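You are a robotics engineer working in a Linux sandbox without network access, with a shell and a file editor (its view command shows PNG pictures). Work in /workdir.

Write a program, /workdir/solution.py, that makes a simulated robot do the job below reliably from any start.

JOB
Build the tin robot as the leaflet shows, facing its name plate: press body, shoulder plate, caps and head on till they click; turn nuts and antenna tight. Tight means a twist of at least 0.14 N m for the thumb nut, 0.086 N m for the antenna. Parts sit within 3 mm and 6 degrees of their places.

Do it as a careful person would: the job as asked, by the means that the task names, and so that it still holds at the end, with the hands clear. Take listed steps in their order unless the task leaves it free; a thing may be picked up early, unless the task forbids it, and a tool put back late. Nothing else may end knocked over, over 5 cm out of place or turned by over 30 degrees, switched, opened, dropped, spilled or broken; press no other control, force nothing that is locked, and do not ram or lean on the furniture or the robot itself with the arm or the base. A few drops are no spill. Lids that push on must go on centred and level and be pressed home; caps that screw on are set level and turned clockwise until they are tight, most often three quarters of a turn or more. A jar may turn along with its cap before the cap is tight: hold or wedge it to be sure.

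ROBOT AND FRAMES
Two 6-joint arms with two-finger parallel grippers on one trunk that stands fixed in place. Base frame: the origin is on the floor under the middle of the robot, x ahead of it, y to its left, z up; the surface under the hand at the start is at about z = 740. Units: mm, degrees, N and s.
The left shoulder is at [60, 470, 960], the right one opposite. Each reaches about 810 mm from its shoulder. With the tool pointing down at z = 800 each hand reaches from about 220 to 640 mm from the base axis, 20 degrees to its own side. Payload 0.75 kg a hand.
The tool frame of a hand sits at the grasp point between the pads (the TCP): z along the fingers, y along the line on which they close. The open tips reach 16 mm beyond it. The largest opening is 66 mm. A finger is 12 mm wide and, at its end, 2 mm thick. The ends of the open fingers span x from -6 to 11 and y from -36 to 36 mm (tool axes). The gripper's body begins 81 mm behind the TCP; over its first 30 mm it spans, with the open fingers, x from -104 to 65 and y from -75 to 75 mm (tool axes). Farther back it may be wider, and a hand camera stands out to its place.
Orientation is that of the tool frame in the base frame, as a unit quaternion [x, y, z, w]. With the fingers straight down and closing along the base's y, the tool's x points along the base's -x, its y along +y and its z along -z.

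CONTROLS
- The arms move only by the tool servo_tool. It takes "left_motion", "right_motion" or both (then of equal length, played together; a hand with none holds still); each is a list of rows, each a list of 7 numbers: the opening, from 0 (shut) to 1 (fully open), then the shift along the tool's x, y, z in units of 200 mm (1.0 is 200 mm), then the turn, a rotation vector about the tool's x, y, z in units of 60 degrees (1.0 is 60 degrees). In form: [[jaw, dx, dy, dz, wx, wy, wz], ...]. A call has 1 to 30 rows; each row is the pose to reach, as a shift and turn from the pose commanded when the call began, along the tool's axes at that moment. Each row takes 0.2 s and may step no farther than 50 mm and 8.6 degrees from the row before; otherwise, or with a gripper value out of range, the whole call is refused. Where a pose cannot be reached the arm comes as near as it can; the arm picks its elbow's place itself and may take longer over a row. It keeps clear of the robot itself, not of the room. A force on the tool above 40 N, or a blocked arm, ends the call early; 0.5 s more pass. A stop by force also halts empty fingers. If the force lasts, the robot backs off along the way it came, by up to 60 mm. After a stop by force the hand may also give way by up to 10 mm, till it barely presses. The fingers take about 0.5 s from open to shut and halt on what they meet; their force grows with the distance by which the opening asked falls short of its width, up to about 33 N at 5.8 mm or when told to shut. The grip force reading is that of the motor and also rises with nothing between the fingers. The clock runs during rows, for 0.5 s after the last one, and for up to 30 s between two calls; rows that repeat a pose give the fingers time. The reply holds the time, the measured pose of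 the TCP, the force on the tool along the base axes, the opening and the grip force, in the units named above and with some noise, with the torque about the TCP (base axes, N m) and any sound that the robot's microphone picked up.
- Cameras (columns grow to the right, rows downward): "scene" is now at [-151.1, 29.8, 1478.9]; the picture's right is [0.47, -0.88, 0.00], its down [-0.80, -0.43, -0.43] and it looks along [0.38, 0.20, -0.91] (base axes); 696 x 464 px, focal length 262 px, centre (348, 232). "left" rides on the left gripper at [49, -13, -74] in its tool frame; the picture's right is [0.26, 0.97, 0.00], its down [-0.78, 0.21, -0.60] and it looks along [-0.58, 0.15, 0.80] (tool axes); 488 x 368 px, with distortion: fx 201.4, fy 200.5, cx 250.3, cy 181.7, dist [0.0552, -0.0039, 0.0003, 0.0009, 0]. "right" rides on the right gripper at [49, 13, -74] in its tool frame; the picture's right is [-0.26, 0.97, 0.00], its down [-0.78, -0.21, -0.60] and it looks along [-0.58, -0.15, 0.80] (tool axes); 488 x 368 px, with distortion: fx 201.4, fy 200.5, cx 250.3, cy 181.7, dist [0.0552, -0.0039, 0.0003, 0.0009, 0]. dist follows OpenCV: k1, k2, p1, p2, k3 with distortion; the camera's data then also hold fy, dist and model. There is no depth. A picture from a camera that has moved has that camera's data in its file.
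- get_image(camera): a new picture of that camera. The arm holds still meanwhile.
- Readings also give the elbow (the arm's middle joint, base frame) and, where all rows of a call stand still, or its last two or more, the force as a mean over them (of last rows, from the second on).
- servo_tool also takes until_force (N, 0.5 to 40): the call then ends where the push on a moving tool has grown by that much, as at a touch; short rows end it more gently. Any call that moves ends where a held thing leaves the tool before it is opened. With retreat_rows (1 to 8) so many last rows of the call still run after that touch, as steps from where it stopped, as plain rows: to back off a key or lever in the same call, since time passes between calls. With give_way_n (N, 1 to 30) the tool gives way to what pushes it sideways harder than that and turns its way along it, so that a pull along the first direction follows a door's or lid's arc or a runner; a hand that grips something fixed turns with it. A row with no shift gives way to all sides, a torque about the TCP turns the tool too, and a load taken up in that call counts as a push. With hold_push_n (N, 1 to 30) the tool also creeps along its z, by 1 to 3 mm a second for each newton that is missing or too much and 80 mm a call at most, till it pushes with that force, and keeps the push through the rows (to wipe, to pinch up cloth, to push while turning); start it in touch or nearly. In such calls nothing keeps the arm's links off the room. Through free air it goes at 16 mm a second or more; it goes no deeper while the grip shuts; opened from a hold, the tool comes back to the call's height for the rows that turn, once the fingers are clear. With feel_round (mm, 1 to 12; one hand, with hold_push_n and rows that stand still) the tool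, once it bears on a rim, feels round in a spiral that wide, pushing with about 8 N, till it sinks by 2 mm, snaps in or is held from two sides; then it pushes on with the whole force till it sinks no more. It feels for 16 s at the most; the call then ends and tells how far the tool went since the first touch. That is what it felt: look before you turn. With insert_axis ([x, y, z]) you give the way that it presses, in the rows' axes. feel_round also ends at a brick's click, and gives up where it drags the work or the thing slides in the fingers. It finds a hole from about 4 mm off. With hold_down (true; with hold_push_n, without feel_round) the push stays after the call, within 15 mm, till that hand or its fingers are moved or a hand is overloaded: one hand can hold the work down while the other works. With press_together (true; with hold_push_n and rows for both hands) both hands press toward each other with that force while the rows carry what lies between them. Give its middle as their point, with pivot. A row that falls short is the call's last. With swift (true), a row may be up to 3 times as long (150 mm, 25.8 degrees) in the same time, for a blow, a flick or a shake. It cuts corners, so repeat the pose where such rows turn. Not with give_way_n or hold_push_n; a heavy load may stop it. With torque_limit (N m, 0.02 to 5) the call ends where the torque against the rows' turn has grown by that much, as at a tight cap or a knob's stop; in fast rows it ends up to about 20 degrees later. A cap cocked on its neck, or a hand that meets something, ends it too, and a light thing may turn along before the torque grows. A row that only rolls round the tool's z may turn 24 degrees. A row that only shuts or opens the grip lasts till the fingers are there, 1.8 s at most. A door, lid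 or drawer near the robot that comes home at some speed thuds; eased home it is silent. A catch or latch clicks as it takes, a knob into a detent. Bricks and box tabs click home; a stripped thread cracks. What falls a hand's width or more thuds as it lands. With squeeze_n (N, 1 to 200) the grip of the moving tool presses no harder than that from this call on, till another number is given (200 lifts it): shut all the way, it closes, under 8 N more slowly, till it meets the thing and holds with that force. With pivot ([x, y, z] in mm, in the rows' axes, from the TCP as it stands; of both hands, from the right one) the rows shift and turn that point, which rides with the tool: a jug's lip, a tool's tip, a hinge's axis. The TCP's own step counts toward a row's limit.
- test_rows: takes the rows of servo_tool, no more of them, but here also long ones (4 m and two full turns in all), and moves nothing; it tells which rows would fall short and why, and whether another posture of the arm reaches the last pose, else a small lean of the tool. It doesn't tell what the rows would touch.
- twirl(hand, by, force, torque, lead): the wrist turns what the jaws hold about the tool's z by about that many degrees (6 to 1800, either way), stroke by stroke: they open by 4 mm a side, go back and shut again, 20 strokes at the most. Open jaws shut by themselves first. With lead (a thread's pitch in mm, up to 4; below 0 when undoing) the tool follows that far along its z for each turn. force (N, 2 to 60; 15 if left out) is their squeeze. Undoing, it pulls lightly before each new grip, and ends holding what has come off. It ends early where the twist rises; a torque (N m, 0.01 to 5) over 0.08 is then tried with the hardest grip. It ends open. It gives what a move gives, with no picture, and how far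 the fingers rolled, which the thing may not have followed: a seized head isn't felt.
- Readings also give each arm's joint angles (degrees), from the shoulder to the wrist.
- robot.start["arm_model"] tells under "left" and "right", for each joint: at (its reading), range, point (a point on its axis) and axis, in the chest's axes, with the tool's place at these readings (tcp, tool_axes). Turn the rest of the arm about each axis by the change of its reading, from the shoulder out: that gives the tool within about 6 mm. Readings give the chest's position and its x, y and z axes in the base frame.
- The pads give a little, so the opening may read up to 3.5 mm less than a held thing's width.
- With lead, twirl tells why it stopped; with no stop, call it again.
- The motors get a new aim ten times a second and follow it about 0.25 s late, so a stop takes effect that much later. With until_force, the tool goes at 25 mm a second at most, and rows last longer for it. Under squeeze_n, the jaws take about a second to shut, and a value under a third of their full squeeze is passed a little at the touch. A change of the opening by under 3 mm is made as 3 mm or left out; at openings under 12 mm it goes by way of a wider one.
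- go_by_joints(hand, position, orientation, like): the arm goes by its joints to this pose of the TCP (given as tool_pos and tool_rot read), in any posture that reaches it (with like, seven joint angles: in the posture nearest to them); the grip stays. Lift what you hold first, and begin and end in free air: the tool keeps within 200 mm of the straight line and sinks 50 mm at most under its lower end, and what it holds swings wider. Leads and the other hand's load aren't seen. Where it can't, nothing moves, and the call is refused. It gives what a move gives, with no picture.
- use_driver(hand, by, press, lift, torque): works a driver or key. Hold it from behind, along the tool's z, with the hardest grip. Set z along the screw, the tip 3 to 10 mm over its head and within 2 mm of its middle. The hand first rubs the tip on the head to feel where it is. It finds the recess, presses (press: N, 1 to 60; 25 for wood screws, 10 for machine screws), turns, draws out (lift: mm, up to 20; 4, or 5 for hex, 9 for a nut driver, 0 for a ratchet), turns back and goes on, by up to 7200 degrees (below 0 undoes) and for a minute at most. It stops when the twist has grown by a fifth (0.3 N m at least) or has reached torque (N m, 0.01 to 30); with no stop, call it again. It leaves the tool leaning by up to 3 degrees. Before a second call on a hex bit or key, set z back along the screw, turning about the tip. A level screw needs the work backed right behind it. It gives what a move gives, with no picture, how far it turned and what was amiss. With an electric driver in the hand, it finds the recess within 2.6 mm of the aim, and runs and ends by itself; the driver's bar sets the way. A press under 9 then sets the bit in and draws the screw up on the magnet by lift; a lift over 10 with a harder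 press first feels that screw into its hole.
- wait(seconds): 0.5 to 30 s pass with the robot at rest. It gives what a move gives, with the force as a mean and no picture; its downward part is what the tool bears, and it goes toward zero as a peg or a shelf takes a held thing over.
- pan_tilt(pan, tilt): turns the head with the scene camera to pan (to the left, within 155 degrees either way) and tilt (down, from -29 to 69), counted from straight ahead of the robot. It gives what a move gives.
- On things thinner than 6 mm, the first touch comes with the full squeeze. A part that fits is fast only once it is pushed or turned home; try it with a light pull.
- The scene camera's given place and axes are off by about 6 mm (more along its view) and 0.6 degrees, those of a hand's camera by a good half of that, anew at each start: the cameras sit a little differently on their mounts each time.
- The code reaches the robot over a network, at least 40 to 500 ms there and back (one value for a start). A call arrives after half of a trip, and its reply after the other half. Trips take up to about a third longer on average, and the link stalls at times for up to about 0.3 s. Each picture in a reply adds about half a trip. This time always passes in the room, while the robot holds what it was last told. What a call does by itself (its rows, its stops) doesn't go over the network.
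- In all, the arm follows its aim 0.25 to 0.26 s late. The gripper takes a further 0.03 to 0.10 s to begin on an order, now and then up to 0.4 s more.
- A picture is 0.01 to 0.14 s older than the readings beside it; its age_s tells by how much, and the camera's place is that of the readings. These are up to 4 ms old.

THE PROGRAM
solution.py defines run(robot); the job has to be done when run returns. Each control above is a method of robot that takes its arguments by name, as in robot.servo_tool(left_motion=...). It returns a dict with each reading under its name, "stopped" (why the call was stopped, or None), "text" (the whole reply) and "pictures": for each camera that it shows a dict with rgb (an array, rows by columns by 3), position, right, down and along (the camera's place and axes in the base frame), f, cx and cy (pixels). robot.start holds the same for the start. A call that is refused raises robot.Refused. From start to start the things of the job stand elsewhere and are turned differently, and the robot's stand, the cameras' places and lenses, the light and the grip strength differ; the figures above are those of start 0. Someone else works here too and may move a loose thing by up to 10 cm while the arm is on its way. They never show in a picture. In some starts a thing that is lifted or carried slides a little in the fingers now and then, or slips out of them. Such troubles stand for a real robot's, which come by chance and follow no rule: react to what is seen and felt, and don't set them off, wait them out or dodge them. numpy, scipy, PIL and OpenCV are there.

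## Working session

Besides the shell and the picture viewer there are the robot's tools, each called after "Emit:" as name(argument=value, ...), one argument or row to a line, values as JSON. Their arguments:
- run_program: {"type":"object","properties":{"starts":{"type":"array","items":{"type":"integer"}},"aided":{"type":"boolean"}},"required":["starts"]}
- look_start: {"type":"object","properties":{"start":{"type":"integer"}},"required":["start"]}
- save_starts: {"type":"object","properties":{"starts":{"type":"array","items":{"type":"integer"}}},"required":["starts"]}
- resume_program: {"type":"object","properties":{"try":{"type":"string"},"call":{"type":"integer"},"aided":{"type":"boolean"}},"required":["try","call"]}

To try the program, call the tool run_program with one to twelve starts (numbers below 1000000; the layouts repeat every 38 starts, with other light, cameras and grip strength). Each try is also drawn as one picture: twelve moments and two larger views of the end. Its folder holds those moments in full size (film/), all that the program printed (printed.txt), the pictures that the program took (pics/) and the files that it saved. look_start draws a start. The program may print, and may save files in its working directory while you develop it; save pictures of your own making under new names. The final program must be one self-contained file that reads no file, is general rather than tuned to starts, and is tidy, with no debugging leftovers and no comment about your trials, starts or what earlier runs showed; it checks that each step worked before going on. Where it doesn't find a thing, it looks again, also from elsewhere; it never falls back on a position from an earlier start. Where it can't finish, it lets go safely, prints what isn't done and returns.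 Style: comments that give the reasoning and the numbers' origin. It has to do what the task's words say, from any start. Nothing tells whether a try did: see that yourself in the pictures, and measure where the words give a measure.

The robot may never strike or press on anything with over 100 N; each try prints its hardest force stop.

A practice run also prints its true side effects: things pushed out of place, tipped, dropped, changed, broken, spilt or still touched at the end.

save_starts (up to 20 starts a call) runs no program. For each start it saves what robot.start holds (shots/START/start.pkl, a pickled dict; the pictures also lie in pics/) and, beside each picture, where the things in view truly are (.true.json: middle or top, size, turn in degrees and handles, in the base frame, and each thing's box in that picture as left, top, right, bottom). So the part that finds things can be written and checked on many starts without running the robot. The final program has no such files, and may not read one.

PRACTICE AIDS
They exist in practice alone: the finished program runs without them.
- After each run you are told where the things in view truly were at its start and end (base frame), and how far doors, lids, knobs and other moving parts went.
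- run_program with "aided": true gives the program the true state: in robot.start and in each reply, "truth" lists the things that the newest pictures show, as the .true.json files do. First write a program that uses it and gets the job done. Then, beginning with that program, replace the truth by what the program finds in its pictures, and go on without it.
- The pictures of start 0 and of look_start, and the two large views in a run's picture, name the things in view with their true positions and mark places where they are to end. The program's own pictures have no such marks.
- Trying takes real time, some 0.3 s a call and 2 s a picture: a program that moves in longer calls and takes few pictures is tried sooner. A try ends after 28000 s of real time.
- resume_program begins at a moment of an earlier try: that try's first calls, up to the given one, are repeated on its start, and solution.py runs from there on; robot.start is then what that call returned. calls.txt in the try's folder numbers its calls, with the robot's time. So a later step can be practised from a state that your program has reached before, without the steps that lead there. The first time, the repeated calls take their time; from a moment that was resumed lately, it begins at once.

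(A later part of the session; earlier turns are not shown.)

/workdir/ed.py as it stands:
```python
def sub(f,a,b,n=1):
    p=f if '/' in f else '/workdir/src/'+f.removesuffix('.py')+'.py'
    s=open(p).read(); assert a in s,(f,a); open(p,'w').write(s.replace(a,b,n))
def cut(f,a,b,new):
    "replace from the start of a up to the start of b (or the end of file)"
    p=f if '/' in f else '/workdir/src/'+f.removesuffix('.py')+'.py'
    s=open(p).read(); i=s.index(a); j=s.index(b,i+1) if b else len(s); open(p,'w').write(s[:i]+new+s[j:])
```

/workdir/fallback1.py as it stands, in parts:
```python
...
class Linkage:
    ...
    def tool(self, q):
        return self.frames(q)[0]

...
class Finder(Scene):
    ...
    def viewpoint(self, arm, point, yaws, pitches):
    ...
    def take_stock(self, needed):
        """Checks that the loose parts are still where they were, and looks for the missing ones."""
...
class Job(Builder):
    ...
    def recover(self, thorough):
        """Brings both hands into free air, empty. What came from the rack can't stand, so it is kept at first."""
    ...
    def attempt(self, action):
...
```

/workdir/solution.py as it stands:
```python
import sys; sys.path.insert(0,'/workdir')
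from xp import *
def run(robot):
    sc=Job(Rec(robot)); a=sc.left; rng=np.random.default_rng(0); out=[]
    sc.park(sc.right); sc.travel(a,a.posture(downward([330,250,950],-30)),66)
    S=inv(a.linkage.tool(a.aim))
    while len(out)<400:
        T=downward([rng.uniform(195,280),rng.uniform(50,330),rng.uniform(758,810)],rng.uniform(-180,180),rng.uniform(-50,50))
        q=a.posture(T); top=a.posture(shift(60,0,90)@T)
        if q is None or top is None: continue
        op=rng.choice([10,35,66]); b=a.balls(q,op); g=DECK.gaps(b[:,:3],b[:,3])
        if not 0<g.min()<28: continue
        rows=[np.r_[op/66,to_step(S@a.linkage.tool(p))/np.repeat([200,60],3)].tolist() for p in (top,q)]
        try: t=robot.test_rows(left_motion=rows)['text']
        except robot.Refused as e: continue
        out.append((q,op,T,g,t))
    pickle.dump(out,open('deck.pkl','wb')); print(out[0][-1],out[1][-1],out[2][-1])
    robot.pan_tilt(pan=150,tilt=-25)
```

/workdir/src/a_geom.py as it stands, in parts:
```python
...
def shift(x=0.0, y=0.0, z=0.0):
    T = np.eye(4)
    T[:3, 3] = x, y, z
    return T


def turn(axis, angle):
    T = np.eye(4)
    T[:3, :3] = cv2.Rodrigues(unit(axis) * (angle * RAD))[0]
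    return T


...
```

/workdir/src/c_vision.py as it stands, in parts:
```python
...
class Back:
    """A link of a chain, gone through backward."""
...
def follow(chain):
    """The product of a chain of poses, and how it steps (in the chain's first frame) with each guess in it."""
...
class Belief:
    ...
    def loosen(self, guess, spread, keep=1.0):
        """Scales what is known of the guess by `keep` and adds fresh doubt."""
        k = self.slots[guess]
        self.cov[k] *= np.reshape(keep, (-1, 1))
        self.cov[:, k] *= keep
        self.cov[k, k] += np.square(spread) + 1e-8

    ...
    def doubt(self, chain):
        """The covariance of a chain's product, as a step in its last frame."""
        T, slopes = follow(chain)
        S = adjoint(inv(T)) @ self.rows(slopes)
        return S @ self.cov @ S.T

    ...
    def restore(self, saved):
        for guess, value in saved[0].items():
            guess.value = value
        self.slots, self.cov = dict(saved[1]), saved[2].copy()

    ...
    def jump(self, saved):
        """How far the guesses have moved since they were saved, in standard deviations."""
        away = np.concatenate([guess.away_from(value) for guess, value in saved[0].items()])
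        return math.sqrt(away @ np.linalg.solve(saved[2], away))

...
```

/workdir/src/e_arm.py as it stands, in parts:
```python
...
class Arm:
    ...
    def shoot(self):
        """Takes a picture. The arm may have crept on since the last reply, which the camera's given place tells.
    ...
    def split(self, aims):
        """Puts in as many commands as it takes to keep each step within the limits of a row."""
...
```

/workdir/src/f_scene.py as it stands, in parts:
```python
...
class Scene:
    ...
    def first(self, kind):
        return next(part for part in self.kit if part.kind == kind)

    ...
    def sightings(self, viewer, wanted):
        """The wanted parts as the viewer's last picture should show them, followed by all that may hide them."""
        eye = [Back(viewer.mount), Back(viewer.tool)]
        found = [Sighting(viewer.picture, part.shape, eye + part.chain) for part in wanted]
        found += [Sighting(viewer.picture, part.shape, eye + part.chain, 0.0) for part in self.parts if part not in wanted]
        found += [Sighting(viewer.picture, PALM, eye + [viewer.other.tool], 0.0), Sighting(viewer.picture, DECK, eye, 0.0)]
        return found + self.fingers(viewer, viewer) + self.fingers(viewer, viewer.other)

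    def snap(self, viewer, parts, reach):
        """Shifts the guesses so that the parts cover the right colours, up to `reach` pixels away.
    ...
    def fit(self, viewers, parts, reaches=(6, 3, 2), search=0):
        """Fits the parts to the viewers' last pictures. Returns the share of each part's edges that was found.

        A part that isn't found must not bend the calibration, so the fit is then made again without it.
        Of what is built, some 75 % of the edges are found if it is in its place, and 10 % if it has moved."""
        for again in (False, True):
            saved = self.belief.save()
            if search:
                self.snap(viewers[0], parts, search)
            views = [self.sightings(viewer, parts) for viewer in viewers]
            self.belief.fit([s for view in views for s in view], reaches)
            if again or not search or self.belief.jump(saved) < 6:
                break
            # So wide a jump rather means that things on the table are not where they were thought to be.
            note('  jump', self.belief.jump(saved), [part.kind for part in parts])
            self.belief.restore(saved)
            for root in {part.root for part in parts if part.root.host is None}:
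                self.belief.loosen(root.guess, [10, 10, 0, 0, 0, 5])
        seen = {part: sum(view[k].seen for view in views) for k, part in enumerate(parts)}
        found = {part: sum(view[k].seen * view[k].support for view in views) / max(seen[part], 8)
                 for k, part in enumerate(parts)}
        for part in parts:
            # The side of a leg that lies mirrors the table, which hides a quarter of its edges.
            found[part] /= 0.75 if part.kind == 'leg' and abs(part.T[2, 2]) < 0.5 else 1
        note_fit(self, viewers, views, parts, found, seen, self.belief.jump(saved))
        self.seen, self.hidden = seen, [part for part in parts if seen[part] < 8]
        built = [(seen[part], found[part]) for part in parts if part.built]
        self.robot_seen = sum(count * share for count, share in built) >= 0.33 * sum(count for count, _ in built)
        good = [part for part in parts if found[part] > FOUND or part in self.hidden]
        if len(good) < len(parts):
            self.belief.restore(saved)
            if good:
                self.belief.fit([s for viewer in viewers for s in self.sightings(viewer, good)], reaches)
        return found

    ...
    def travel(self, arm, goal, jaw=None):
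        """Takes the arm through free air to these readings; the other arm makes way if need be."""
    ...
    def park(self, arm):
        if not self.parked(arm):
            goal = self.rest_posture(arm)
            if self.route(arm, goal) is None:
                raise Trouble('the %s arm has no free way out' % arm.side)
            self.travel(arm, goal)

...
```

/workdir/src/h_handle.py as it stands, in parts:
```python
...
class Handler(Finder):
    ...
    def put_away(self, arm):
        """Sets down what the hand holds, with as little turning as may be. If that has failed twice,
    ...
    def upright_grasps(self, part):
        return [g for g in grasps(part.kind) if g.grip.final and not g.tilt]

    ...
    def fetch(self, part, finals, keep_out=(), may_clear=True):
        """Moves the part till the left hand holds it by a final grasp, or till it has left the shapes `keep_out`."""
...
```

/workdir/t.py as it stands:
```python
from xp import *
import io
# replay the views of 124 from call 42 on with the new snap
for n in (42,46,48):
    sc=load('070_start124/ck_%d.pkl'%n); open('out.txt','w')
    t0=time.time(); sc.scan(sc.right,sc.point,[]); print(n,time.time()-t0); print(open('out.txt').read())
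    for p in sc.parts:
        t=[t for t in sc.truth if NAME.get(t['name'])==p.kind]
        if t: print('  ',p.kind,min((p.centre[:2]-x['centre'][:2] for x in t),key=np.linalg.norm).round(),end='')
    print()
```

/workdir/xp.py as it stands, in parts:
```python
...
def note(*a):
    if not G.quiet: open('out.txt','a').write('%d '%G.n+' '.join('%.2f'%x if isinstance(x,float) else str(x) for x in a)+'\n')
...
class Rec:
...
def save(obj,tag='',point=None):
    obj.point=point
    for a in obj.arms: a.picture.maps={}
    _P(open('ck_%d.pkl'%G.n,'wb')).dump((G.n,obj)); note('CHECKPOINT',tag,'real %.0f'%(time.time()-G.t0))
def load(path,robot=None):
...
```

```bash
cd /workdir; cat > t2.py <<'E'
from xp import *
for n in (37,40,42,44,46,48,50):
    sc=load('070_start124/ck_%d.pkl'%n); a=sc.right
    p=sc.first('stand') if n>37 else sc.first('foot')
    ch=[Back(a.mount),Back(a.tool)]+p.chain+[shift(*p.shape.centre)]
    print(n,np.sqrt(np.diag(sc.belief.doubt(ch))),np.linalg.norm(follow(ch)[0][:3,3]),a.tool.value[:12],sc.left.tool.value[:12])
E
python t2.py
```

```text
37 [35.43 33.61 24.23  3.19  3.3   3.32] 534.6248264234961 [0. 0. 0. 0. 0. 0. 0. 0. 0. 0. 0. 0.] [-0.03 -0.39  0.28  1.81  1.02 -0.03  2.06 -0.19  1.27 -0.14  0.34  0.02]
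40 [20.93 21.92 16.18  3.29  3.18  3.33] 221.11398092703607 [0. 0. 0. 0. 0. 0. 0. 0. 0. 0. 0. 0.] [-0.04 -0.41  0.24  1.85  1.09 -0.06  2.05  0.06  1.3  -0.09  0.37  0.02]
42 [14.7  18.82 13.4   2.18  1.82  3.07] 332.91664174129517 [ 0.17 -0.2  -0.08 -1.85  0.47  0.09 -0.54  1.    1.61 -0.02 -0.08  0.04] [-0.04 -0.41  0.24  1.85  1.09 -0.06  2.05  0.06  1.3  -0.09  0.37  0.02]
44 [8.44 8.12 4.26 1.04 0.98 2.16] 270.89381187342104 [ 0.44 -0.01  0.07 -3.53  0.42  2.56  0.81  5.04  0.8  -0.01 -0.01  0.11] [ 0.01 -0.4   0.24  1.85  1.08 -0.07  2.02 -0.95  1.32 -0.1   0.37  0.01]
46 [9.53 7.1  4.42 0.85 0.77 1.85] 350.2306885066348 [ 0.46  0.04  0.12 -3.36  0.53  2.11  1.31  6.1   1.08 -0.05 -0.01  0.11] [ 0.04 -0.4   0.24  1.86  1.08 -0.07  1.99 -1.36  1.33 -0.1   0.36  0.  ]
48 [3.67 3.29 2.04 0.4  0.42 1.04] 333.6011279767899 [ 0.47  0.27  0.86 -4.06  0.28 -0.6   3.7  16.01  7.31  0.01  0.01  0.16] [ 0.34 -0.38  0.24  1.88  1.05 -0.08  1.64 -5.63  1.43 -0.1   0.35 -0.08]
50 [3.26 3.19 1.67 0.32 0.34 1.03] 295.3723590806635 [ 0.49  0.01  0.39 -4.04  0.44 -0.62  2.42 16.11  5.48 -0.25  0.24  0.19] [ 0.28 -0.38  0.24  1.87  1.05 -0.08  1.76 -6.27  1.44 -0.1   0.35 -0.06]
```

```bash
cd /workdir; cat > t2.py <<'E'
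from ed import *
cut('f_scene','        for again in (False, True):','        seen = {part:','''        def attempt(chosen):
            if search:
                self.snap(viewers[0], chosen, search)
            sightings = [self.sightings(viewer, chosen) for viewer in viewers]
            self.belief.fit([s for view in sightings for s in view], reaches)
            return sightings

        saved = self.belief.save()
        views = attempt(parts)
        if search and self.belief.jump(saved) > 6:
            # So wide a jump rather means that things on the table are not where they were thought to be.
            note('  jump', self.belief.jump(saved), [part.kind for part in parts])
            self.belief.restore(saved)
            for root in {part.root for part in parts if part.root.host is None}:
                self.belief.loosen(root.guess, [10, 10, 0, 0, 0, 5])
            saved = self.belief.save()
            views = attempt(parts)
''')
cut('f_scene','        good = [part for part in parts if found','        return found\n','''        # In a wide search, the few edges of a part that is all but hidden could as well be another's.
        good = [part for part in parts if found[part] > FOUND or seen[part] < (0.1 if search else 8)]
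        if len(good) < len(parts):
            self.belief.restore(saved)
            if good:
                attempt(good)
''')
E
python t2.py; python t.py | grep -E "snap|fit r s|^ +stand"; cat > devsol2.py <<'E'
import sys; sys.path.insert(0,'/workdir')
from xp import *
def run(robot):
    robot=Rec(robot); sc=Job(robot); n=int(os.getcwd().split('start')[-1]); data=[]
    sc.attempt(lambda: sc.take_stock(sc.kit))
    def views(part,tag,few=False):
        point=part.centre*[1,1,0]+[0,0,752]
        angles=[((0,25,-25),(0,12,25,40,-15,-30)),((60,40),(30,20,10)),((-60,-40),(30,20,10)),((0,15,-15),(30,20,10)),((130,100),(30,20,10)),((-130,-100),(30,20,10)),
                ((0,15),(50,45)),((70,50),(50,45)),((-70,-50),(50,45))]
        for a in sc.arms:
            k=0
            for yaws,pitches in angles[::2] if few or a is sc.right else angles:
                q=sc.viewpoint(a,point,yaws,pitches)
                if q is None: continue
                try: sc.park(a.other); sc.travel(a,q,66)
                except Trouble: continue
                a.shoot(); old=part.T
                known=[p for p in sc.parts if np.linalg.norm(p.centre-point)<160]
                sc.fit([a],known,(8,4,2),20); sc.truth=robot.truth; sc.tag=tag; sc.subject=part; sc.viewer=a; save(sc,'data '+tag,point); k+=1
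            if k>=4: break
    def right(part):
        for _ in range(3):
            try:
                sc.fetch(part,sc.upright_grasps(part)); sc.put_away(sc.left); return True
            except Trouble as e:
                note('TROUBLE',e); sc.attempt(lambda: sc.recover(True)); sc.take_stock([part])
                if not part.guess: return False
    def flip(part):
        mid=shift(*part.shape.centre); sc.lay(part,part.T@mid@turn(Y,180)@inv(mid))
    for kind in ('crown','head','body'):
        p=sc.first(kind)
        if not p.guess: continue
        if kind!='crown': views(p,kind+' lying',True)
        if not right(p): continue
        views(p,kind+' up')
        if kind=='head': continue
        flip(p)
        if right(p): flip(p); views(p,kind+' flipped')
    robot.pan_tilt(pan=150,tilt=-25)
E
cp devsol2.py solution.py
```

```text
42     snap arm [-10   6] 0.67
42     snap stand [-6 10] 0.36
42     fit r stand 0.61/127 arm 0.78/65 foot 0.00/0 jump 2.2
   stand [-6. -4.]   foot [-7. -4.]   foot [-7. -4.]   leg [-3. -3.]   hip [-5. -4.]   nut [-4. -3.]   nut [-3. -6.]   body [-3. -5.]   motor [-3. -3.]   key [-4. -6.]   panel [-4. -5.]   arm [-6. -6.]   ring [-6. -5.]   crown [-6. -4.]
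46     snap arm [-8  2] 0.61
46     snap cap [18 20] 0.10
46     snap arm [-8  2] 0.61
46     snap cap [ 3 27] 0.47
46     fit r stand 0.00/0 arm 0.74/32 cap 0.85/29 jump 3.2
46     fit r shoulder 0.73/165 jump 1.8
   stand [-5. -7.]   foot [-6. -7.]   foot [-6. -7.]   leg [-3. -6.]   hip [-4. -6.]   nut [-4. -6.]   nut [-3. -8.]   body [-3. -7.]   motor [-3. -5.]   key [-4. -8.]   panel [-4. -8.]   arm [ 7. -9.]   ring [-5. -8.]   crown [3. 2.]
48     snap shoulder [-2  0] 0.71
48     fit r stand 0.21/152 shoulder 0.63/185 foot 0.00/0 foot 0.12/79 antenna 0.69/39 cap 0.00/0 cap 0.85/17 jump 2.8
48     snap shoulder [-2  0] 0.71
   stand [-12. -14.]   foot [-13. -13.]   foot [-13. -12.]   leg [ -5. -11.]   hip [ -9. -13.]   nut [ -7. -12.]   nut [ -5. -17.]   body [ -6. -14.]   motor [ -5. -11.]   key [ -8. -17.]   panel [ -7. -16.]   arm [3. 8.]   ring [-10. -16.]   crown [ 4. 10.]
```

Emit:
run_program(
  starts=[6004,6013,6021,6030,6035,6046],
  aided=true,
)

```text
start 6004: the program ran to its end; ended at 675 s after 338 calls; force stops 0; side effects: none; picture: runs/072_start6004/film.png
truly, at the start (base frame, mm): robot stand middle [496.0, 127.0, 790.0], turned 49.0 degrees; robot foot middle [300.0, 320.0, 748.0], turned -51.0 degrees; robot leg middle [343.0, 3.0, 763.0], turned -14.0 degrees; robot foot middle [555.0, 260.0, 748.0], turned -166.0 degrees; robot leg middle [471.0, 261.0, 763.0], turned 135.0 degrees; hip plate middle [373.0, 565.0, 745.0], turned 111.0 degrees; spring motor middle [377.0, 466.0, 757.0], turned 111.0 degrees; chest panel middle [578.0, 450.0, 761.0], turned -87.0 degrees; winding key middle [582.0, 376.0, 763.0], turned -87.0 degrees; robot arm middle [412.0, -134.0, 748.0], turned 71.0 degrees; robot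 arm middle [283.0, -153.0, 748.0], turned 163.0 degrees; neck ring middle [313.0, -52.0, 745.0], turned -49.0 degrees; crown disc middle [562.0, -119.0, 745.0], turned 82.0 degrees; thumb nut middle [575.0, 559.0, 747.0], turned -66.0 degrees; thumb nut middle [535.0, 606.0, 747.0], turned 100.0 degrees; robot body middle [456.0, 381.0, 768.0], turned 177.0 degrees
truly, at the end (base frame, mm):

start 6013: the program ran to its end; ended at 673 s after 347 calls; force stops 0; side effects: none; picture: runs/072_start6013/film.png
truly, at the start (base frame, mm): robot stand middle [424.0, 59.0, 790.0], turned -26.0 degrees; robot foot middle [448.0, -127.0, 748.0], turned -110.0 degrees; robot leg middle [475.0, 170.0, 763.0], turned 157.0 degrees; robot foot middle [273.0, 198.0, 748.0], turned -159.0 degrees; robot leg middle [420.0, 205.0, 763.0], turned -11.0 degrees; hip plate middle [386.0, 477.0, 745.0], turned 142.0 degrees; spring motor middle [617.0, 343.0, 757.0], turned 35.0 degrees; chest panel middle [548.0, 307.0, 761.0], turned -88.0 degrees; winding key middle [550.0, 233.0, 763.0], turned -88.0 degrees; robot arm middle [431.0, -278.0, 748.0], turned 126.0 degrees; robot arm middle [281.0, -264.0, 748.0], turned -134.0 degrees; neck ring middle [295.0, -419.0, 745.0], turned -125.0 degrees; crown disc middle [514.0, -333.0, 745.0], turned 144.0 degrees; thumb nut middle [597.0, -129.0, 747.0], turned 155.0 degrees; thumb nut middle [482.0, 429.0, 747.0], turned 103.0 degrees; robot body middle [436.0, 315.0, 768.0], turned 24.0 degrees
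truly, at the end (base frame, mm):

start 6021: the program ran to its end; ended at 782 s after 378 calls; force stops 0; side effects: none; picture: runs/072_start6021/film.png
truly, at the start (base frame, mm): robot stand middle [414.0, 0.0, 790.0], turned 157.0 degrees; robot foot middle [386.0, 345.0, 748.0], turned -143.0 degrees; robot leg middle [200.0, 277.0, 763.0], turned -170.0 degrees; robot foot middle [393.0, 477.0, 748.0], turned 23.0 degrees; robot leg middle [395.0, 141.0, 763.0], turned 83.0 degrees; hip plate middle [265.0, 349.0, 745.0], turned 100.0 degrees; spring motor middle [327.0, 198.0, 757.0], turned 157.0 degrees; chest panel middle [496.0, 370.0, 761.0], turned -88.0 degrees; winding key middle [499.0, 296.0, 763.0], turned -88.0 degrees; robot arm middle [318.0, -293.0, 748.0], turned -16.0 degrees; robot arm middle [413.0, -238.0, 748.0], turned 169.0 degrees; neck ring middle [278.0, 112.0, 745.0], turned -173.0 degrees; crown disc middle [251.0, -72.0, 745.0], turned -42.0 degrees; thumb nut middle [327.0, -105.0, 747.0], turned 130.0 degrees; thumb nut middle [442.0, 158.0, 747.0], turned -129.0 degrees; robot body middle [587.0, 360.0, 768.0], turned -96.0 degrees
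truly, at the end (base frame, mm):

start 6030: the program ran to its end; ended at 697 s after 354 calls; force stops 0; side effects: none; picture: runs/072_start6030/film.png
truly, at the start (base frame, mm): robot stand middle [557.0, -1.0, 790.0], turned 179.0 degrees; robot foot middle [333.0, 426.0, 748.0], turned 93.0 degrees; robot leg middle [510.0, 106.0, 763.0], turned -115.0 degrees; robot foot middle [430.0, 214.0, 748.0], turned 114.0 degrees; robot leg middle [586.0, 134.0, 763.0], turned -2.0 degrees; hip plate middle [331.0, 344.0, 745.0], turned 129.0 degrees; spring motor middle [335.0, 518.0, 757.0], turned -29.0 degrees; chest panel middle [600.0, 340.0, 761.0], turned -90.0 degrees; winding key middle [600.0, 266.0, 763.0], turned -90.0 degrees; robot arm middle [468.0, -301.0, 748.0], turned 122.0 degrees; robot arm middle [401.0, -138.0, 748.0], turned -149.0 degrees; neck ring middle [421.0, -41.0, 745.0], turned 166.0 degrees; crown disc middle [636.0, -197.0, 745.0], turned 69.0 degrees; thumb nut middle [728.0, 410.0, 747.0], turned -124.0 degrees; thumb nut middle [432.0, 304.0, 747.0], turned -157.0 degrees; robot body middle [549.0, 494.0, 768.0], turned 65.0 degrees
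truly, at the end (base frame, mm):

start 6035: the program ran to its end; ended at 911 s after 434 calls; force stops 0; side effects: none; picture: runs/072_start6035/film.png
truly, at the start (base frame, mm): robot stand middle [474.0, 35.0, 790.0], turned -90.0 degrees; robot foot middle [383.0, 474.0, 748.0], turned 87.0 degrees; robot leg middle [373.0, 153.0, 763.0], turned 40.0 degrees; robot foot middle [592.0, 130.0, 748.0], turned -103.0 degrees; robot leg middle [521.0, 436.0, 763.0], turned -71.0 degrees; hip plate middle [308.0, 295.0, 745.0], turned -8.0 degrees; spring motor middle [388.0, 357.0, 757.0], turned -98.0 degrees; chest panel middle [587.0, 337.0, 761.0], turned -85.0 degrees; winding key middle [594.0, 264.0, 763.0], turned -85.0 degrees; robot arm middle [394.0, -212.0, 748.0], turned 96.0 degrees; robot arm middle [456.0, -318.0, 748.0], turned 43.0 degrees; neck ring middle [430.0, 202.0, 745.0], turned -153.0 degrees; crown disc middle [538.0, -190.0, 745.0], turned -27.0 degrees; thumb nut middle [572.0, -27.0, 747.0], turned -102.0 degrees; thumb nut middle [468.0, 142.0, 747.0], turned 138.0 degrees; robot body middle [351.0, 3.0, 768.0], turned -155.0 degrees
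truly, at the end (base frame, mm): robot stand middle [474.0, 35.0, 790.0], turned -90.0 degrees; robot arm middle [394.0, -212.0, 748.0], turned 96.0 degrees; robot arm middle [456.0, -318.0, 748.0], turned 43.0 degrees; crown disc middle [318.0, 89.0, 745.0], turned 80.0 degrees; robot body middle [272.0, 0.0, 776.0], turned 120.0 degrees; shoulder plate middle [368.0, -132.0, 758.0], turned 11.0 degrees; shoulder cap middle [369.0, -442.0, 747.0], turned -50.0 degrees

start 6046: the program ran to its end; ended at 691 s after 356 calls; force stops 0; side effects: none; picture: runs/072_start6046/film.png
truly, at the start (base frame, mm): robot stand middle [473.0, 48.0, 790.0], turned 89.0 degrees; robot foot middle [610.0, 535.0, 748.0], turned 17.0 degrees; robot leg middle [460.0, 176.0, 763.0], turned -55.0 degrees; robot foot middle [472.0, 274.0, 748.0], turned 100.0 degrees; robot leg middle [596.0, 176.0, 763.0], turned -75.0 degrees; hip plate middle [346.0, 111.0, 745.0], turned -47.0 degrees; spring motor middle [315.0, 293.0, 757.0], turned 157.0 degrees; chest panel middle [631.0, 401.0, 761.0], turned -84.0 degrees; winding key middle [639.0, 328.0, 763.0], turned -84.0 degrees; robot arm middle [423.0, -224.0, 748.0], turned -83.0 degrees; robot arm middle [579.0, 4.0, 748.0], turned -1.0 degrees; neck ring middle [418.0, -162.0, 745.0], turned -12.0 degrees; crown disc middle [647.0, 157.0, 745.0], turned -103.0 degrees; thumb nut middle [406.0, 301.0, 747.0], turned 54.0 degrees; thumb nut middle [534.0, 212.0, 747.0], turned -36.0 degrees; robot body middle [441.0, 504.0, 768.0], turned 105.0 degrees
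truly, at the end (base frame, mm): robot stand middle [473.0, 48.0, 790.0], turned 89.0 degrees; robot foot middle [610.0, 535.0, 748.0], turned 17.0 degrees; robot leg middle [460.0, 176.0, 763.0], turned -55.0 degrees; robot foot middle [472.0, 274.0, 748.0], turned 100.0 degrees; robot leg middle [596.0, 176.0, 763.0], turned -75.0 degrees; hip plate middle [346.0, 111.0, 745.0], turned -47.0 degrees; spring motor middle [315.0, 293.0, 757.0], turned 157.0 degrees; chest panel middle [631.0, 401.0, 761.0], turned -84.0 degrees; winding key middle [639.0, 328.0, 763.0], turned -84.0 degrees; robot arm middle [579.0, 4.0, 748.0], turned -1.0 degrees; thumb nut middle [406.0, 301.0, 747.0], turned 54.0 degrees; robot body middle [444.0, 507.0, 776.0], turned 0.0 degrees; shoulder cap middle [658.0, -227.0, 747.0], turned 142.0 degrees; robot head middle [383.0, 222.0, 768.0], turned -40.0 degrees; antenna middle [596.0, -112.0, 747.0], turned -21.0 degrees; slotted parts holder middle [636.0, 361.0, 753.0], turned -84.0 degrees
```

```bash
cd /workdir && ls && wc -l src/*.py && for s in 6004 6013 6021 6030 6035 6046; do echo == $s; grep -E "CHECKPOINT|TROUBLE" runs/072_start$s/out.txt; done
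```

```text
__pycache__
dev.py
devsol.py
devsol2.py
dimfit.py
dims.pkl
dr.py
dry.py
e1.py
e2.py
e3.py
e4.py
ed.py
ev.py
f.sh
fallback1.py
fin.py
final.py
hv.py
lay
lib0.py
make.py
models.py
mont.py
o.sh
o1.txt
o2.txt
old
out.txt
ov_0042r.jpg
ov_0046r.jpg
ov_0048r.jpg
pics
rebuild.py
res_0.pkl
res_2.pkl
resume.py
rp.py
runs
shots
show.py
sm.sh
solution.py
src
src_bak1
src_bak10
src_bak11
src_bak2
src_bak3
src_bak4
src_bak5
src_bak6
src_bak7
src_bak8
src_bak9
start0
t.py
t1.py
t10.py
t11.pkl
t11.py
t12.py
t13.py
t2.py
t3.py
t4.py
t5.py
t6.py
t7.py
t8.py
t9.py
topview.py
tr.py
v
xp.py
   223 src/a_geom.py
   132 src/b_parts.py
   364 src/c_vision.py
   111 src/d_kin.py
   252 src/e_arm.py
   330 src/f_scene.py
   445 src/g_find.py
   472 src/h_handle.py
   649 src/i_build.py
   209 src/j_job.py
  3187 total
== 6004
8 CHECKPOINT view real 24
10 CHECKPOINT view real 30
12 CHECKPOINT view real 37
14 CHECKPOINT view real 43
16 CHECKPOINT view real 49
18 CHECKPOINT view real 55
20 CHECKPOINT view real 62
22 CHECKPOINT view real 65
25 CHECKPOINT view real 73
27 CHECKPOINT view real 78
30 CHECKPOINT view real 85
33 CHECKPOINT view real 93
35 CHECKPOINT view real 97
37 CHECKPOINT view real 101
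39 CHECKPOINT view real 103
41 CHECKPOINT view real 107
44 CHECKPOINT view real 115
46 CHECKPOINT view real 117
73 CHECKPOINT data crown up real 160
75 CHECKPOINT data crown up real 163
77 CHECKPOINT data crown up real 168
79 CHECKPOINT data crown up real 170
81 CHECKPOINT data crown up real 175
84 CHECKPOINT data crown up real 181
86 CHECKPOINT data crown up real 184
137 CHECKPOINT data crown flipped real 272
139 CHECKPOINT data crown flipped real 275
141 CHECKPOINT data crown flipped real 280
143 CHECKPOINT data crown flipped real 282
145 CHECKPOINT data crown flipped real 287
148 CHECKPOINT data crown flipped real 293
150 CHECKPOINT data crown flipped real 296
152 CHECKPOINT data head lying real 300
154 CHECKPOINT data head lying real 303
157 CHECKPOINT data head lying real 309
161 CHECKPOINT data head lying real 317
197 CHECKPOINT data head up real 381
199 CHECKPOINT data head up real 384
201 CHECKPOINT data head up real 388
204 CHECKPOINT data head up real 392
206 CHECKPOINT data head up real 396
209 CHECKPOINT data head up real 403
212 CHECKPOINT data head up real 409
215 CHECKPOINT data head up real 417
217 CHECKPOINT data body lying real 421
219 CHECKPOINT data body lying real 423
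222 CHECKPOINT data body lying real 430
225 CHECKPOINT data body lying real 435
228 CHECKPOINT data body lying real 444
257 CHECKPOINT data body up real 501
259 CHECKPOINT data body up real 504
262 CHECKPOINT data body up real 509
264 CHECKPOINT data body up real 511
266 CHECKPOINT data body up real 516
269 CHECKPOINT data body up real 522
272 CHECKPOINT data body up real 530
274 CHECKPOINT data body up real 532
277 CHECKPOINT data body up real 541
318 CHECKPOINT data body flipped real 629
320 CHECKPOINT data body flipped real 632
322 CHECKPOINT data body flipped real 636
324 CHECKPOINT data body flipped real 639
326 CHECKPOINT data body flipped real 643
329 CHECKPOINT data body flipped real 650
332 CHECKPOINT data body flipped real 657
334 CHECKPOINT data body flipped real 660
337 CHECKPOINT data body flipped real 669
== 6013
8 CHECKPOINT view real 24
10 CHECKPOINT view real 30
12 CHECKPOINT view real 37
14 CHECKPOINT view real 43
16 CHECKPOINT view real 49
18 CHECKPOINT view real 56
21 CHECKPOINT view real 66
23 CHECKPOINT view real 70
25 CHECKPOINT view real 74
27 CHECKPOINT view real 79
29 CHECKPOINT view real 84
31 CHECKPOINT view real 88
34 CHECKPOINT view real 95
36 CHECKPOINT view real 99
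39 CHECKPOINT view real 105
41 CHECKPOINT view real 108
43 CHECKPOINT view real 112
71 CHECKPOINT data crown up real 156
73 CHECKPOINT data crown up real 159
76 CHECKPOINT data crown up real 164
78 CHECKPOINT data crown up real 167
80 CHECKPOINT data crown up real 170
83 CHECKPOINT data crown up real 177
86 CHECKPOINT data crown up real 183
89 CHECKPOINT data crown up real 190
141 CHECKPOINT data crown flipped real 277
143 CHECKPOINT data crown flipped real 280
145 CHECKPOINT data crown flipped real 284
147 CHECKPOINT data crown flipped real 287
149 CHECKPOINT data crown flipped real 291
152 CHECKPOINT data crown flipped real 297
154 CHECKPOINT data crown flipped real 301
156 CHECKPOINT data head lying real 309
158 CHECKPOINT data head lying real 311
161 CHECKPOINT data head lying real 316
163 CHECKPOINT data head lying real 319
165 CHECKPOINT data head lying real 324
167 CHECKPOINT data head lying real 328
170 CHECKPOINT data head lying real 336
200 CHECKPOINT data head up real 385
202 CHECKPOINT data head up real 387
205 CHECKPOINT data head up real 392
207 CHECKPOINT data head up real 395
209 CHECKPOINT data head up real 399
212 CHECKPOINT data head up real 405
214 CHECKPOINT data head up real 408
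216 CHECKPOINT data body lying real 412
218 CHECKPOINT data body lying real 415
221 CHECKPOINT data body lying real 421
223 CHECKPOINT data body lying real 425
227 CHECKPOINT data body lying real 432
266 CHECKPOINT data body up real 505
268 CHECKPOINT data body up real 508
271 CHECKPOINT data body up real 513
273 CHECKPOINT data body up real 515
275 CHECKPOINT data body up real 520
278 CHECKPOINT data body up real 526
281 CHECKPOINT data body up real 533
283 CHECKPOINT data body up real 536
286 CHECKPOINT data body up real 544
327 CHECKPOINT data body flipped real 627
329 CHECKPOINT data body flipped real 630
331 CHECKPOINT data body flipped real 634
333 CHECKPOINT data body flipped real 637
335 CHECKPOINT data body flipped real 641
338 CHECKPOINT data body flipped real 647
341 CHECKPOINT data body flipped real 655
343 CHECKPOINT data body flipped real 657
346 CHECKPOINT data body flipped real 666
== 6021
8 CHECKPOINT view real 24
10 CHECKPOINT view real 29
12 CHECKPOINT view real 32
14 CHECKPOINT view real 38
16 CHECKPOINT view real 43
18 CHECKPOINT view real 48
20 CHECKPOINT view real 55
22 CHECKPOINT view real 61
25 CHECKPOINT view real 67
27 CHECKPOINT view real 73
29 CHECKPOINT view real 77
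31 CHECKPOINT view real 82
33 CHECKPOINT view real 86
35 CHECKPOINT view real 92
38 CHECKPOINT view real 98
41 CHECKPOINT view real 102
43 CHECKPOINT view real 107
45 CHECKPOINT view real 111
47 CHECKPOINT view real 116
49 CHECKPOINT view real 129
52 CHECKPOINT view real 136
54 CHECKPOINT view real 140
57 CHECKPOINT view real 148
59 CHECKPOINT view real 153
61 CHECKPOINT view real 158
63 CHECKPOINT view real 161
65 CHECKPOINT view real 167
68 CHECKPOINT view real 171
70 CHECKPOINT view real 175
72 CHECKPOINT view real 180
74 CHECKPOINT view real 185
76 CHECKPOINT view real 188
80 CHECKPOINT view real 195
82 CHECKPOINT view real 200
84 CHECKPOINT view real 205
86 CHECKPOINT view real 209
113 CHECKPOINT data crown up real 252
115 CHECKPOINT data crown up real 254
117 CHECKPOINT data crown up real 259
119 CHECKPOINT data crown up real 262
121 CHECKPOINT data crown up real 266
124 CHECKPOINT data crown up real 273
126 CHECKPOINT data crown up real 276
165 CHECKPOINT data crown flipped real 347
167 CHECKPOINT data crown flipped real 350
170 CHECKPOINT data crown flipped real 355
172 CHECKPOINT data crown flipped real 359
174 CHECKPOINT data crown flipped real 363
177 CHECKPOINT data crown flipped real 369
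179 CHECKPOINT data crown flipped real 372
181 CHECKPOINT data head lying real 381
184 CHECKPOINT data head lying real 387
187 CHECKPOINT data head lying real 390
190 CHECKPOINT data head lying real 396
192 CHECKPOINT data head lying real 400
194 CHECKPOINT data head lying real 406
221 CHECKPOINT data head up real 459
223 CHECKPOINT data head up real 462
225 CHECKPOINT data head up real 466
227 CHECKPOINT data head up real 469
229 CHECKPOINT data head up real 473
232 CHECKPOINT data head up real 480
235 CHECKPOINT data head up real 487
237 CHECKPOINT data head up real 490
240 CHECKPOINT data head up real 499
243 CHECKPOINT data body lying real 503
245 CHECKPOINT data body lying real 506
248 CHECKPOINT data body lying real 512
250 CHECKPOINT data body lying real 516
253 CHECKPOINT data body lying real 523
267 CHECKPOINT view real 562
269 CHECKPOINT view real 568
271 CHECKPOINT view real 575
298 CHECKPOINT data body up real 628
300 CHECKPOINT data body up real 631
303 CHECKPOINT data body up real 636
305 CHECKPOINT data body up real 639
307 CHECKPOINT data body up real 643
310 CHECKPOINT data body up real 649
313 CHECKPOINT data body up real 656
315 CHECKPOINT data body up real 658
318 CHECKPOINT data body up real 666
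358 CHECKPOINT data body flipped real 745
360 CHECKPOINT data body flipped real 748
362 CHECKPOINT data body flipped real 752
364 CHECKPOINT data body flipped real 755
366 CHECKPOINT data body flipped real 759
369 CHECKPOINT data body flipped real 766
372 CHECKPOINT data body flipped real 773
374 CHECKPOINT data body flipped real 776
377 CHECKPOINT data body flipped real 783
== 6030
8 CHECKPOINT view real 17
10 CHECKPOINT view real 24
12 CHECKPOINT view real 28
14 CHECKPOINT view real 34
16 CHECKPOINT view real 41
18 CHECKPOINT view real 51
20 CHECKPOINT view real 54
22 CHECKPOINT view real 59
24 CHECKPOINT view real 63
26 CHECKPOINT view real 67
29 CHECKPOINT view real 72
31 CHECKPOINT view real 78
33 CHECKPOINT view real 82
35 CHECKPOINT view real 90
38 CHECKPOINT view real 98
40 CHECKPOINT view real 104
42 CHECKPOINT view real 111
44 CHECKPOINT view real 115
46 CHECKPOINT view real 119
48 CHECKPOINT view real 122
51 CHECKPOINT view real 128
79 CHECKPOINT data crown up real 173
81 CHECKPOINT data crown up real 176
83 CHECKPOINT data crown up real 180
85 CHECKPOINT data crown up real 184
87 CHECKPOINT data crown up real 188
90 CHECKPOINT data crown up real 194
93 CHECKPOINT data crown up real 201
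95 CHECKPOINT data crown up real 204
98 CHECKPOINT data crown up real 213
137 CHECKPOINT data crown flipped real 279
139 CHECKPOINT data crown flipped real 282
141 CHECKPOINT data crown flipped real 286
143 CHECKPOINT data crown flipped real 289
145 CHECKPOINT data crown flipped real 293
148 CHECKPOINT data crown flipped real 299
151 CHECKPOINT data crown flipped real 306
153 CHECKPOINT data crown flipped real 309
156 CHECKPOINT data crown flipped real 318
160 CHECKPOINT data head lying real 325
163 CHECKPOINT data head lying real 328
165 CHECKPOINT data head lying real 332
167 CHECKPOINT data head lying real 338
195 CHECKPOINT data head up real 384
198 CHECKPOINT data head up real 388
200 CHECKPOINT data head up real 392
202 CHECKPOINT data head up real 395
204 CHECKPOINT data head up real 399
207 CHECKPOINT data head up real 405
210 CHECKPOINT data head up real 412
212 CHECKPOINT data head up real 415
215 CHECKPOINT data head up real 423
218 CHECKPOINT data body lying real 427
220 CHECKPOINT data body lying real 430
223 CHECKPOINT data body lying real 436
225 CHECKPOINT data body lying real 440
228 CHECKPOINT data body lying real 446
273 CHECKPOINT data body up real 535
275 CHECKPOINT data body up real 538
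277 CHECKPOINT data body up real 541
279 CHECKPOINT data body up real 544
281 CHECKPOINT data body up real 548
284 CHECKPOINT data body up real 554
287 CHECKPOINT data body up real 561
289 CHECKPOINT data body up real 564
292 CHECKPOINT data body up real 572
333 CHECKPOINT data body flipped real 653
335 CHECKPOINT data body flipped real 656
338 CHECKPOINT data body flipped real 660
340 CHECKPOINT data body flipped real 663
342 CHECKPOINT data body flipped real 667
345 CHECKPOINT data body flipped real 673
348 CHECKPOINT data body flipped real 680
350 CHECKPOINT data body flipped real 683
353 CHECKPOINT data body flipped real 691
== 6035
8 CHECKPOINT view real 17
10 CHECKPOINT view real 28
12 CHECKPOINT view real 34
14 CHECKPOINT view real 40
16 CHECKPOINT view real 44
18 CHECKPOINT view real 50
20 CHECKPOINT view real 57
23 CHECKPOINT view real 66
25 CHECKPOINT view real 72
27 CHECKPOINT view real 80
29 CHECKPOINT view real 84
31 CHECKPOINT view real 88
33 CHECKPOINT view real 92
35 CHECKPOINT view real 96
38 CHECKPOINT view real 104
40 CHECKPOINT view real 111
43 CHECKPOINT view real 116
45 CHECKPOINT view real 121
47 CHECKPOINT view real 125
49 CHECKPOINT view real 129
52 CHECKPOINT view real 136
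79 CHECKPOINT data crown up real 184
81 CHECKPOINT data crown up real 186
83 CHECKPOINT data crown up real 191
85 CHECKPOINT data crown up real 194
87 CHECKPOINT data crown up real 198
90 CHECKPOINT data crown up real 206
93 CHECKPOINT data crown up real 214
96 CHECKPOINT data crown up real 221
162 TROUBLE the crown could not be brought to hand
218 CHECKPOINT data crown flipped real 483
220 CHECKPOINT data crown flipped real 486
222 CHECKPOINT data crown flipped real 490
224 CHECKPOINT data crown flipped real 493
226 CHECKPOINT data crown flipped real 497
229 CHECKPOINT data crown flipped real 504
232 CHECKPOINT data crown flipped real 512
235 CHECKPOINT data crown flipped real 519
238 CHECKPOINT data head lying real 527
241 CHECKPOINT data head lying real 533
243 CHECKPOINT data head lying real 536
246 CHECKPOINT data head lying real 542
248 CHECKPOINT data head lying real 547
251 CHECKPOINT data head lying real 555
280 CHECKPOINT data head up real 611
282 CHECKPOINT data head up real 614
284 CHECKPOINT data head up real 619
286 CHECKPOINT data head up real 622
288 CHECKPOINT data head up real 626
291 CHECKPOINT data head up real 633
294 CHECKPOINT data head up real 640
296 CHECKPOINT data head up real 643
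299 CHECKPOINT data head up real 652
302 CHECKPOINT data body lying real 656
304 CHECKPOINT data body lying real 659
306 CHECKPOINT data body lying real 664
308 CHECKPOINT data body lying real 668
311 CHECKPOINT data body lying real 678
351 CHECKPOINT data body up real 748
353 CHECKPOINT data body up real 751
356 CHECKPOINT data body up real 759
358 CHECKPOINT data body up real 762
360 CHECKPOINT data body up real 766
363 CHECKPOINT data body up real 773
365 CHECKPOINT data body up real 776
420 CHECKPOINT data body flipped real 881
422 CHECKPOINT data body flipped real 884
424 CHECKPOINT data body flipped real 888
426 CHECKPOINT data body flipped real 891
428 CHECKPOINT data body flipped real 895
431 CHECKPOINT data body flipped real 902
433 CHECKPOINT data body flipped real 905
== 6046
8 CHECKPOINT view real 24
10 CHECKPOINT view real 30
12 CHECKPOINT view real 42
14 CHECKPOINT view real 49
16 CHECKPOINT view real 56
18 CHECKPOINT view real 64
20 CHECKPOINT view real 68
23 CHECKPOINT view real 76
25 CHECKPOINT view real 81
27 CHECKPOINT view real 85
29 CHECKPOINT view real 91
31 CHECKPOINT view real 96
34 CHECKPOINT view real 103
36 CHECKPOINT view real 108
39 CHECKPOINT view real 113
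41 CHECKPOINT view real 117
43 CHECKPOINT view real 121
45 CHECKPOINT view real 124
47 CHECKPOINT view real 127
49 CHECKPOINT view real 130
52 CHECKPOINT view real 137
54 CHECKPOINT view real 140
80 CHECKPOINT data crown up real 177
82 CHECKPOINT data crown up real 180
84 CHECKPOINT data crown up real 184
87 CHECKPOINT data crown up real 188
89 CHECKPOINT data crown up real 192
92 CHECKPOINT data crown up real 198
95 CHECKPOINT data crown up real 205
97 CHECKPOINT data crown up real 207
100 CHECKPOINT data crown up real 215
137 CHECKPOINT data crown flipped real 275
139 CHECKPOINT data crown flipped real 278
141 CHECKPOINT data crown flipped real 282
143 CHECKPOINT data crown flipped real 285
145 CHECKPOINT data crown flipped real 288
148 CHECKPOINT data crown flipped real 295
151 CHECKPOINT data crown flipped real 301
153 CHECKPOINT data crown flipped real 304
156 CHECKPOINT data crown flipped real 313
159 CHECKPOINT data head lying real 322
162 CHECKPOINT data head lying real 329
165 CHECKPOINT data head lying real 332
168 CHECKPOINT data head lying real 338
171 CHECKPOINT data head lying real 345
210 CHECKPOINT data head up real 427
212 CHECKPOINT data head up real 430
214 CHECKPOINT data head up real 434
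216 CHECKPOINT data head up real 437
218 CHECKPOINT data head up real 441
221 CHECKPOINT data head up real 447
224 CHECKPOINT data head up real 454
226 CHECKPOINT data head up real 457
229 CHECKPOINT data head up real 465
232 CHECKPOINT data body lying real 469
234 CHECKPOINT data body lying real 472
237 CHECKPOINT data body lying real 477
240 CHECKPOINT data body lying real 484
267 CHECKPOINT data body up real 529
269 CHECKPOINT data body up real 531
272 CHECKPOINT data body up real 536
274 CHECKPOINT data body up real 539
276 CHECKPOINT data body up real 543
279 CHECKPOINT data body up real 549
282 CHECKPOINT data body up real 559
285 CHECKPOINT data body up real 567
337 CHECKPOINT data body flipped real 654
339 CHECKPOINT data body flipped real 656
342 CHECKPOINT data body flipped real 661
344 CHECKPOINT data body flipped real 664
346 CHECKPOINT data body flipped real 668
349 CHECKPOINT data body flipped real 674
352 CHECKPOINT data body flipped real 684
355 CHECKPOINT data body flipped real 692
```

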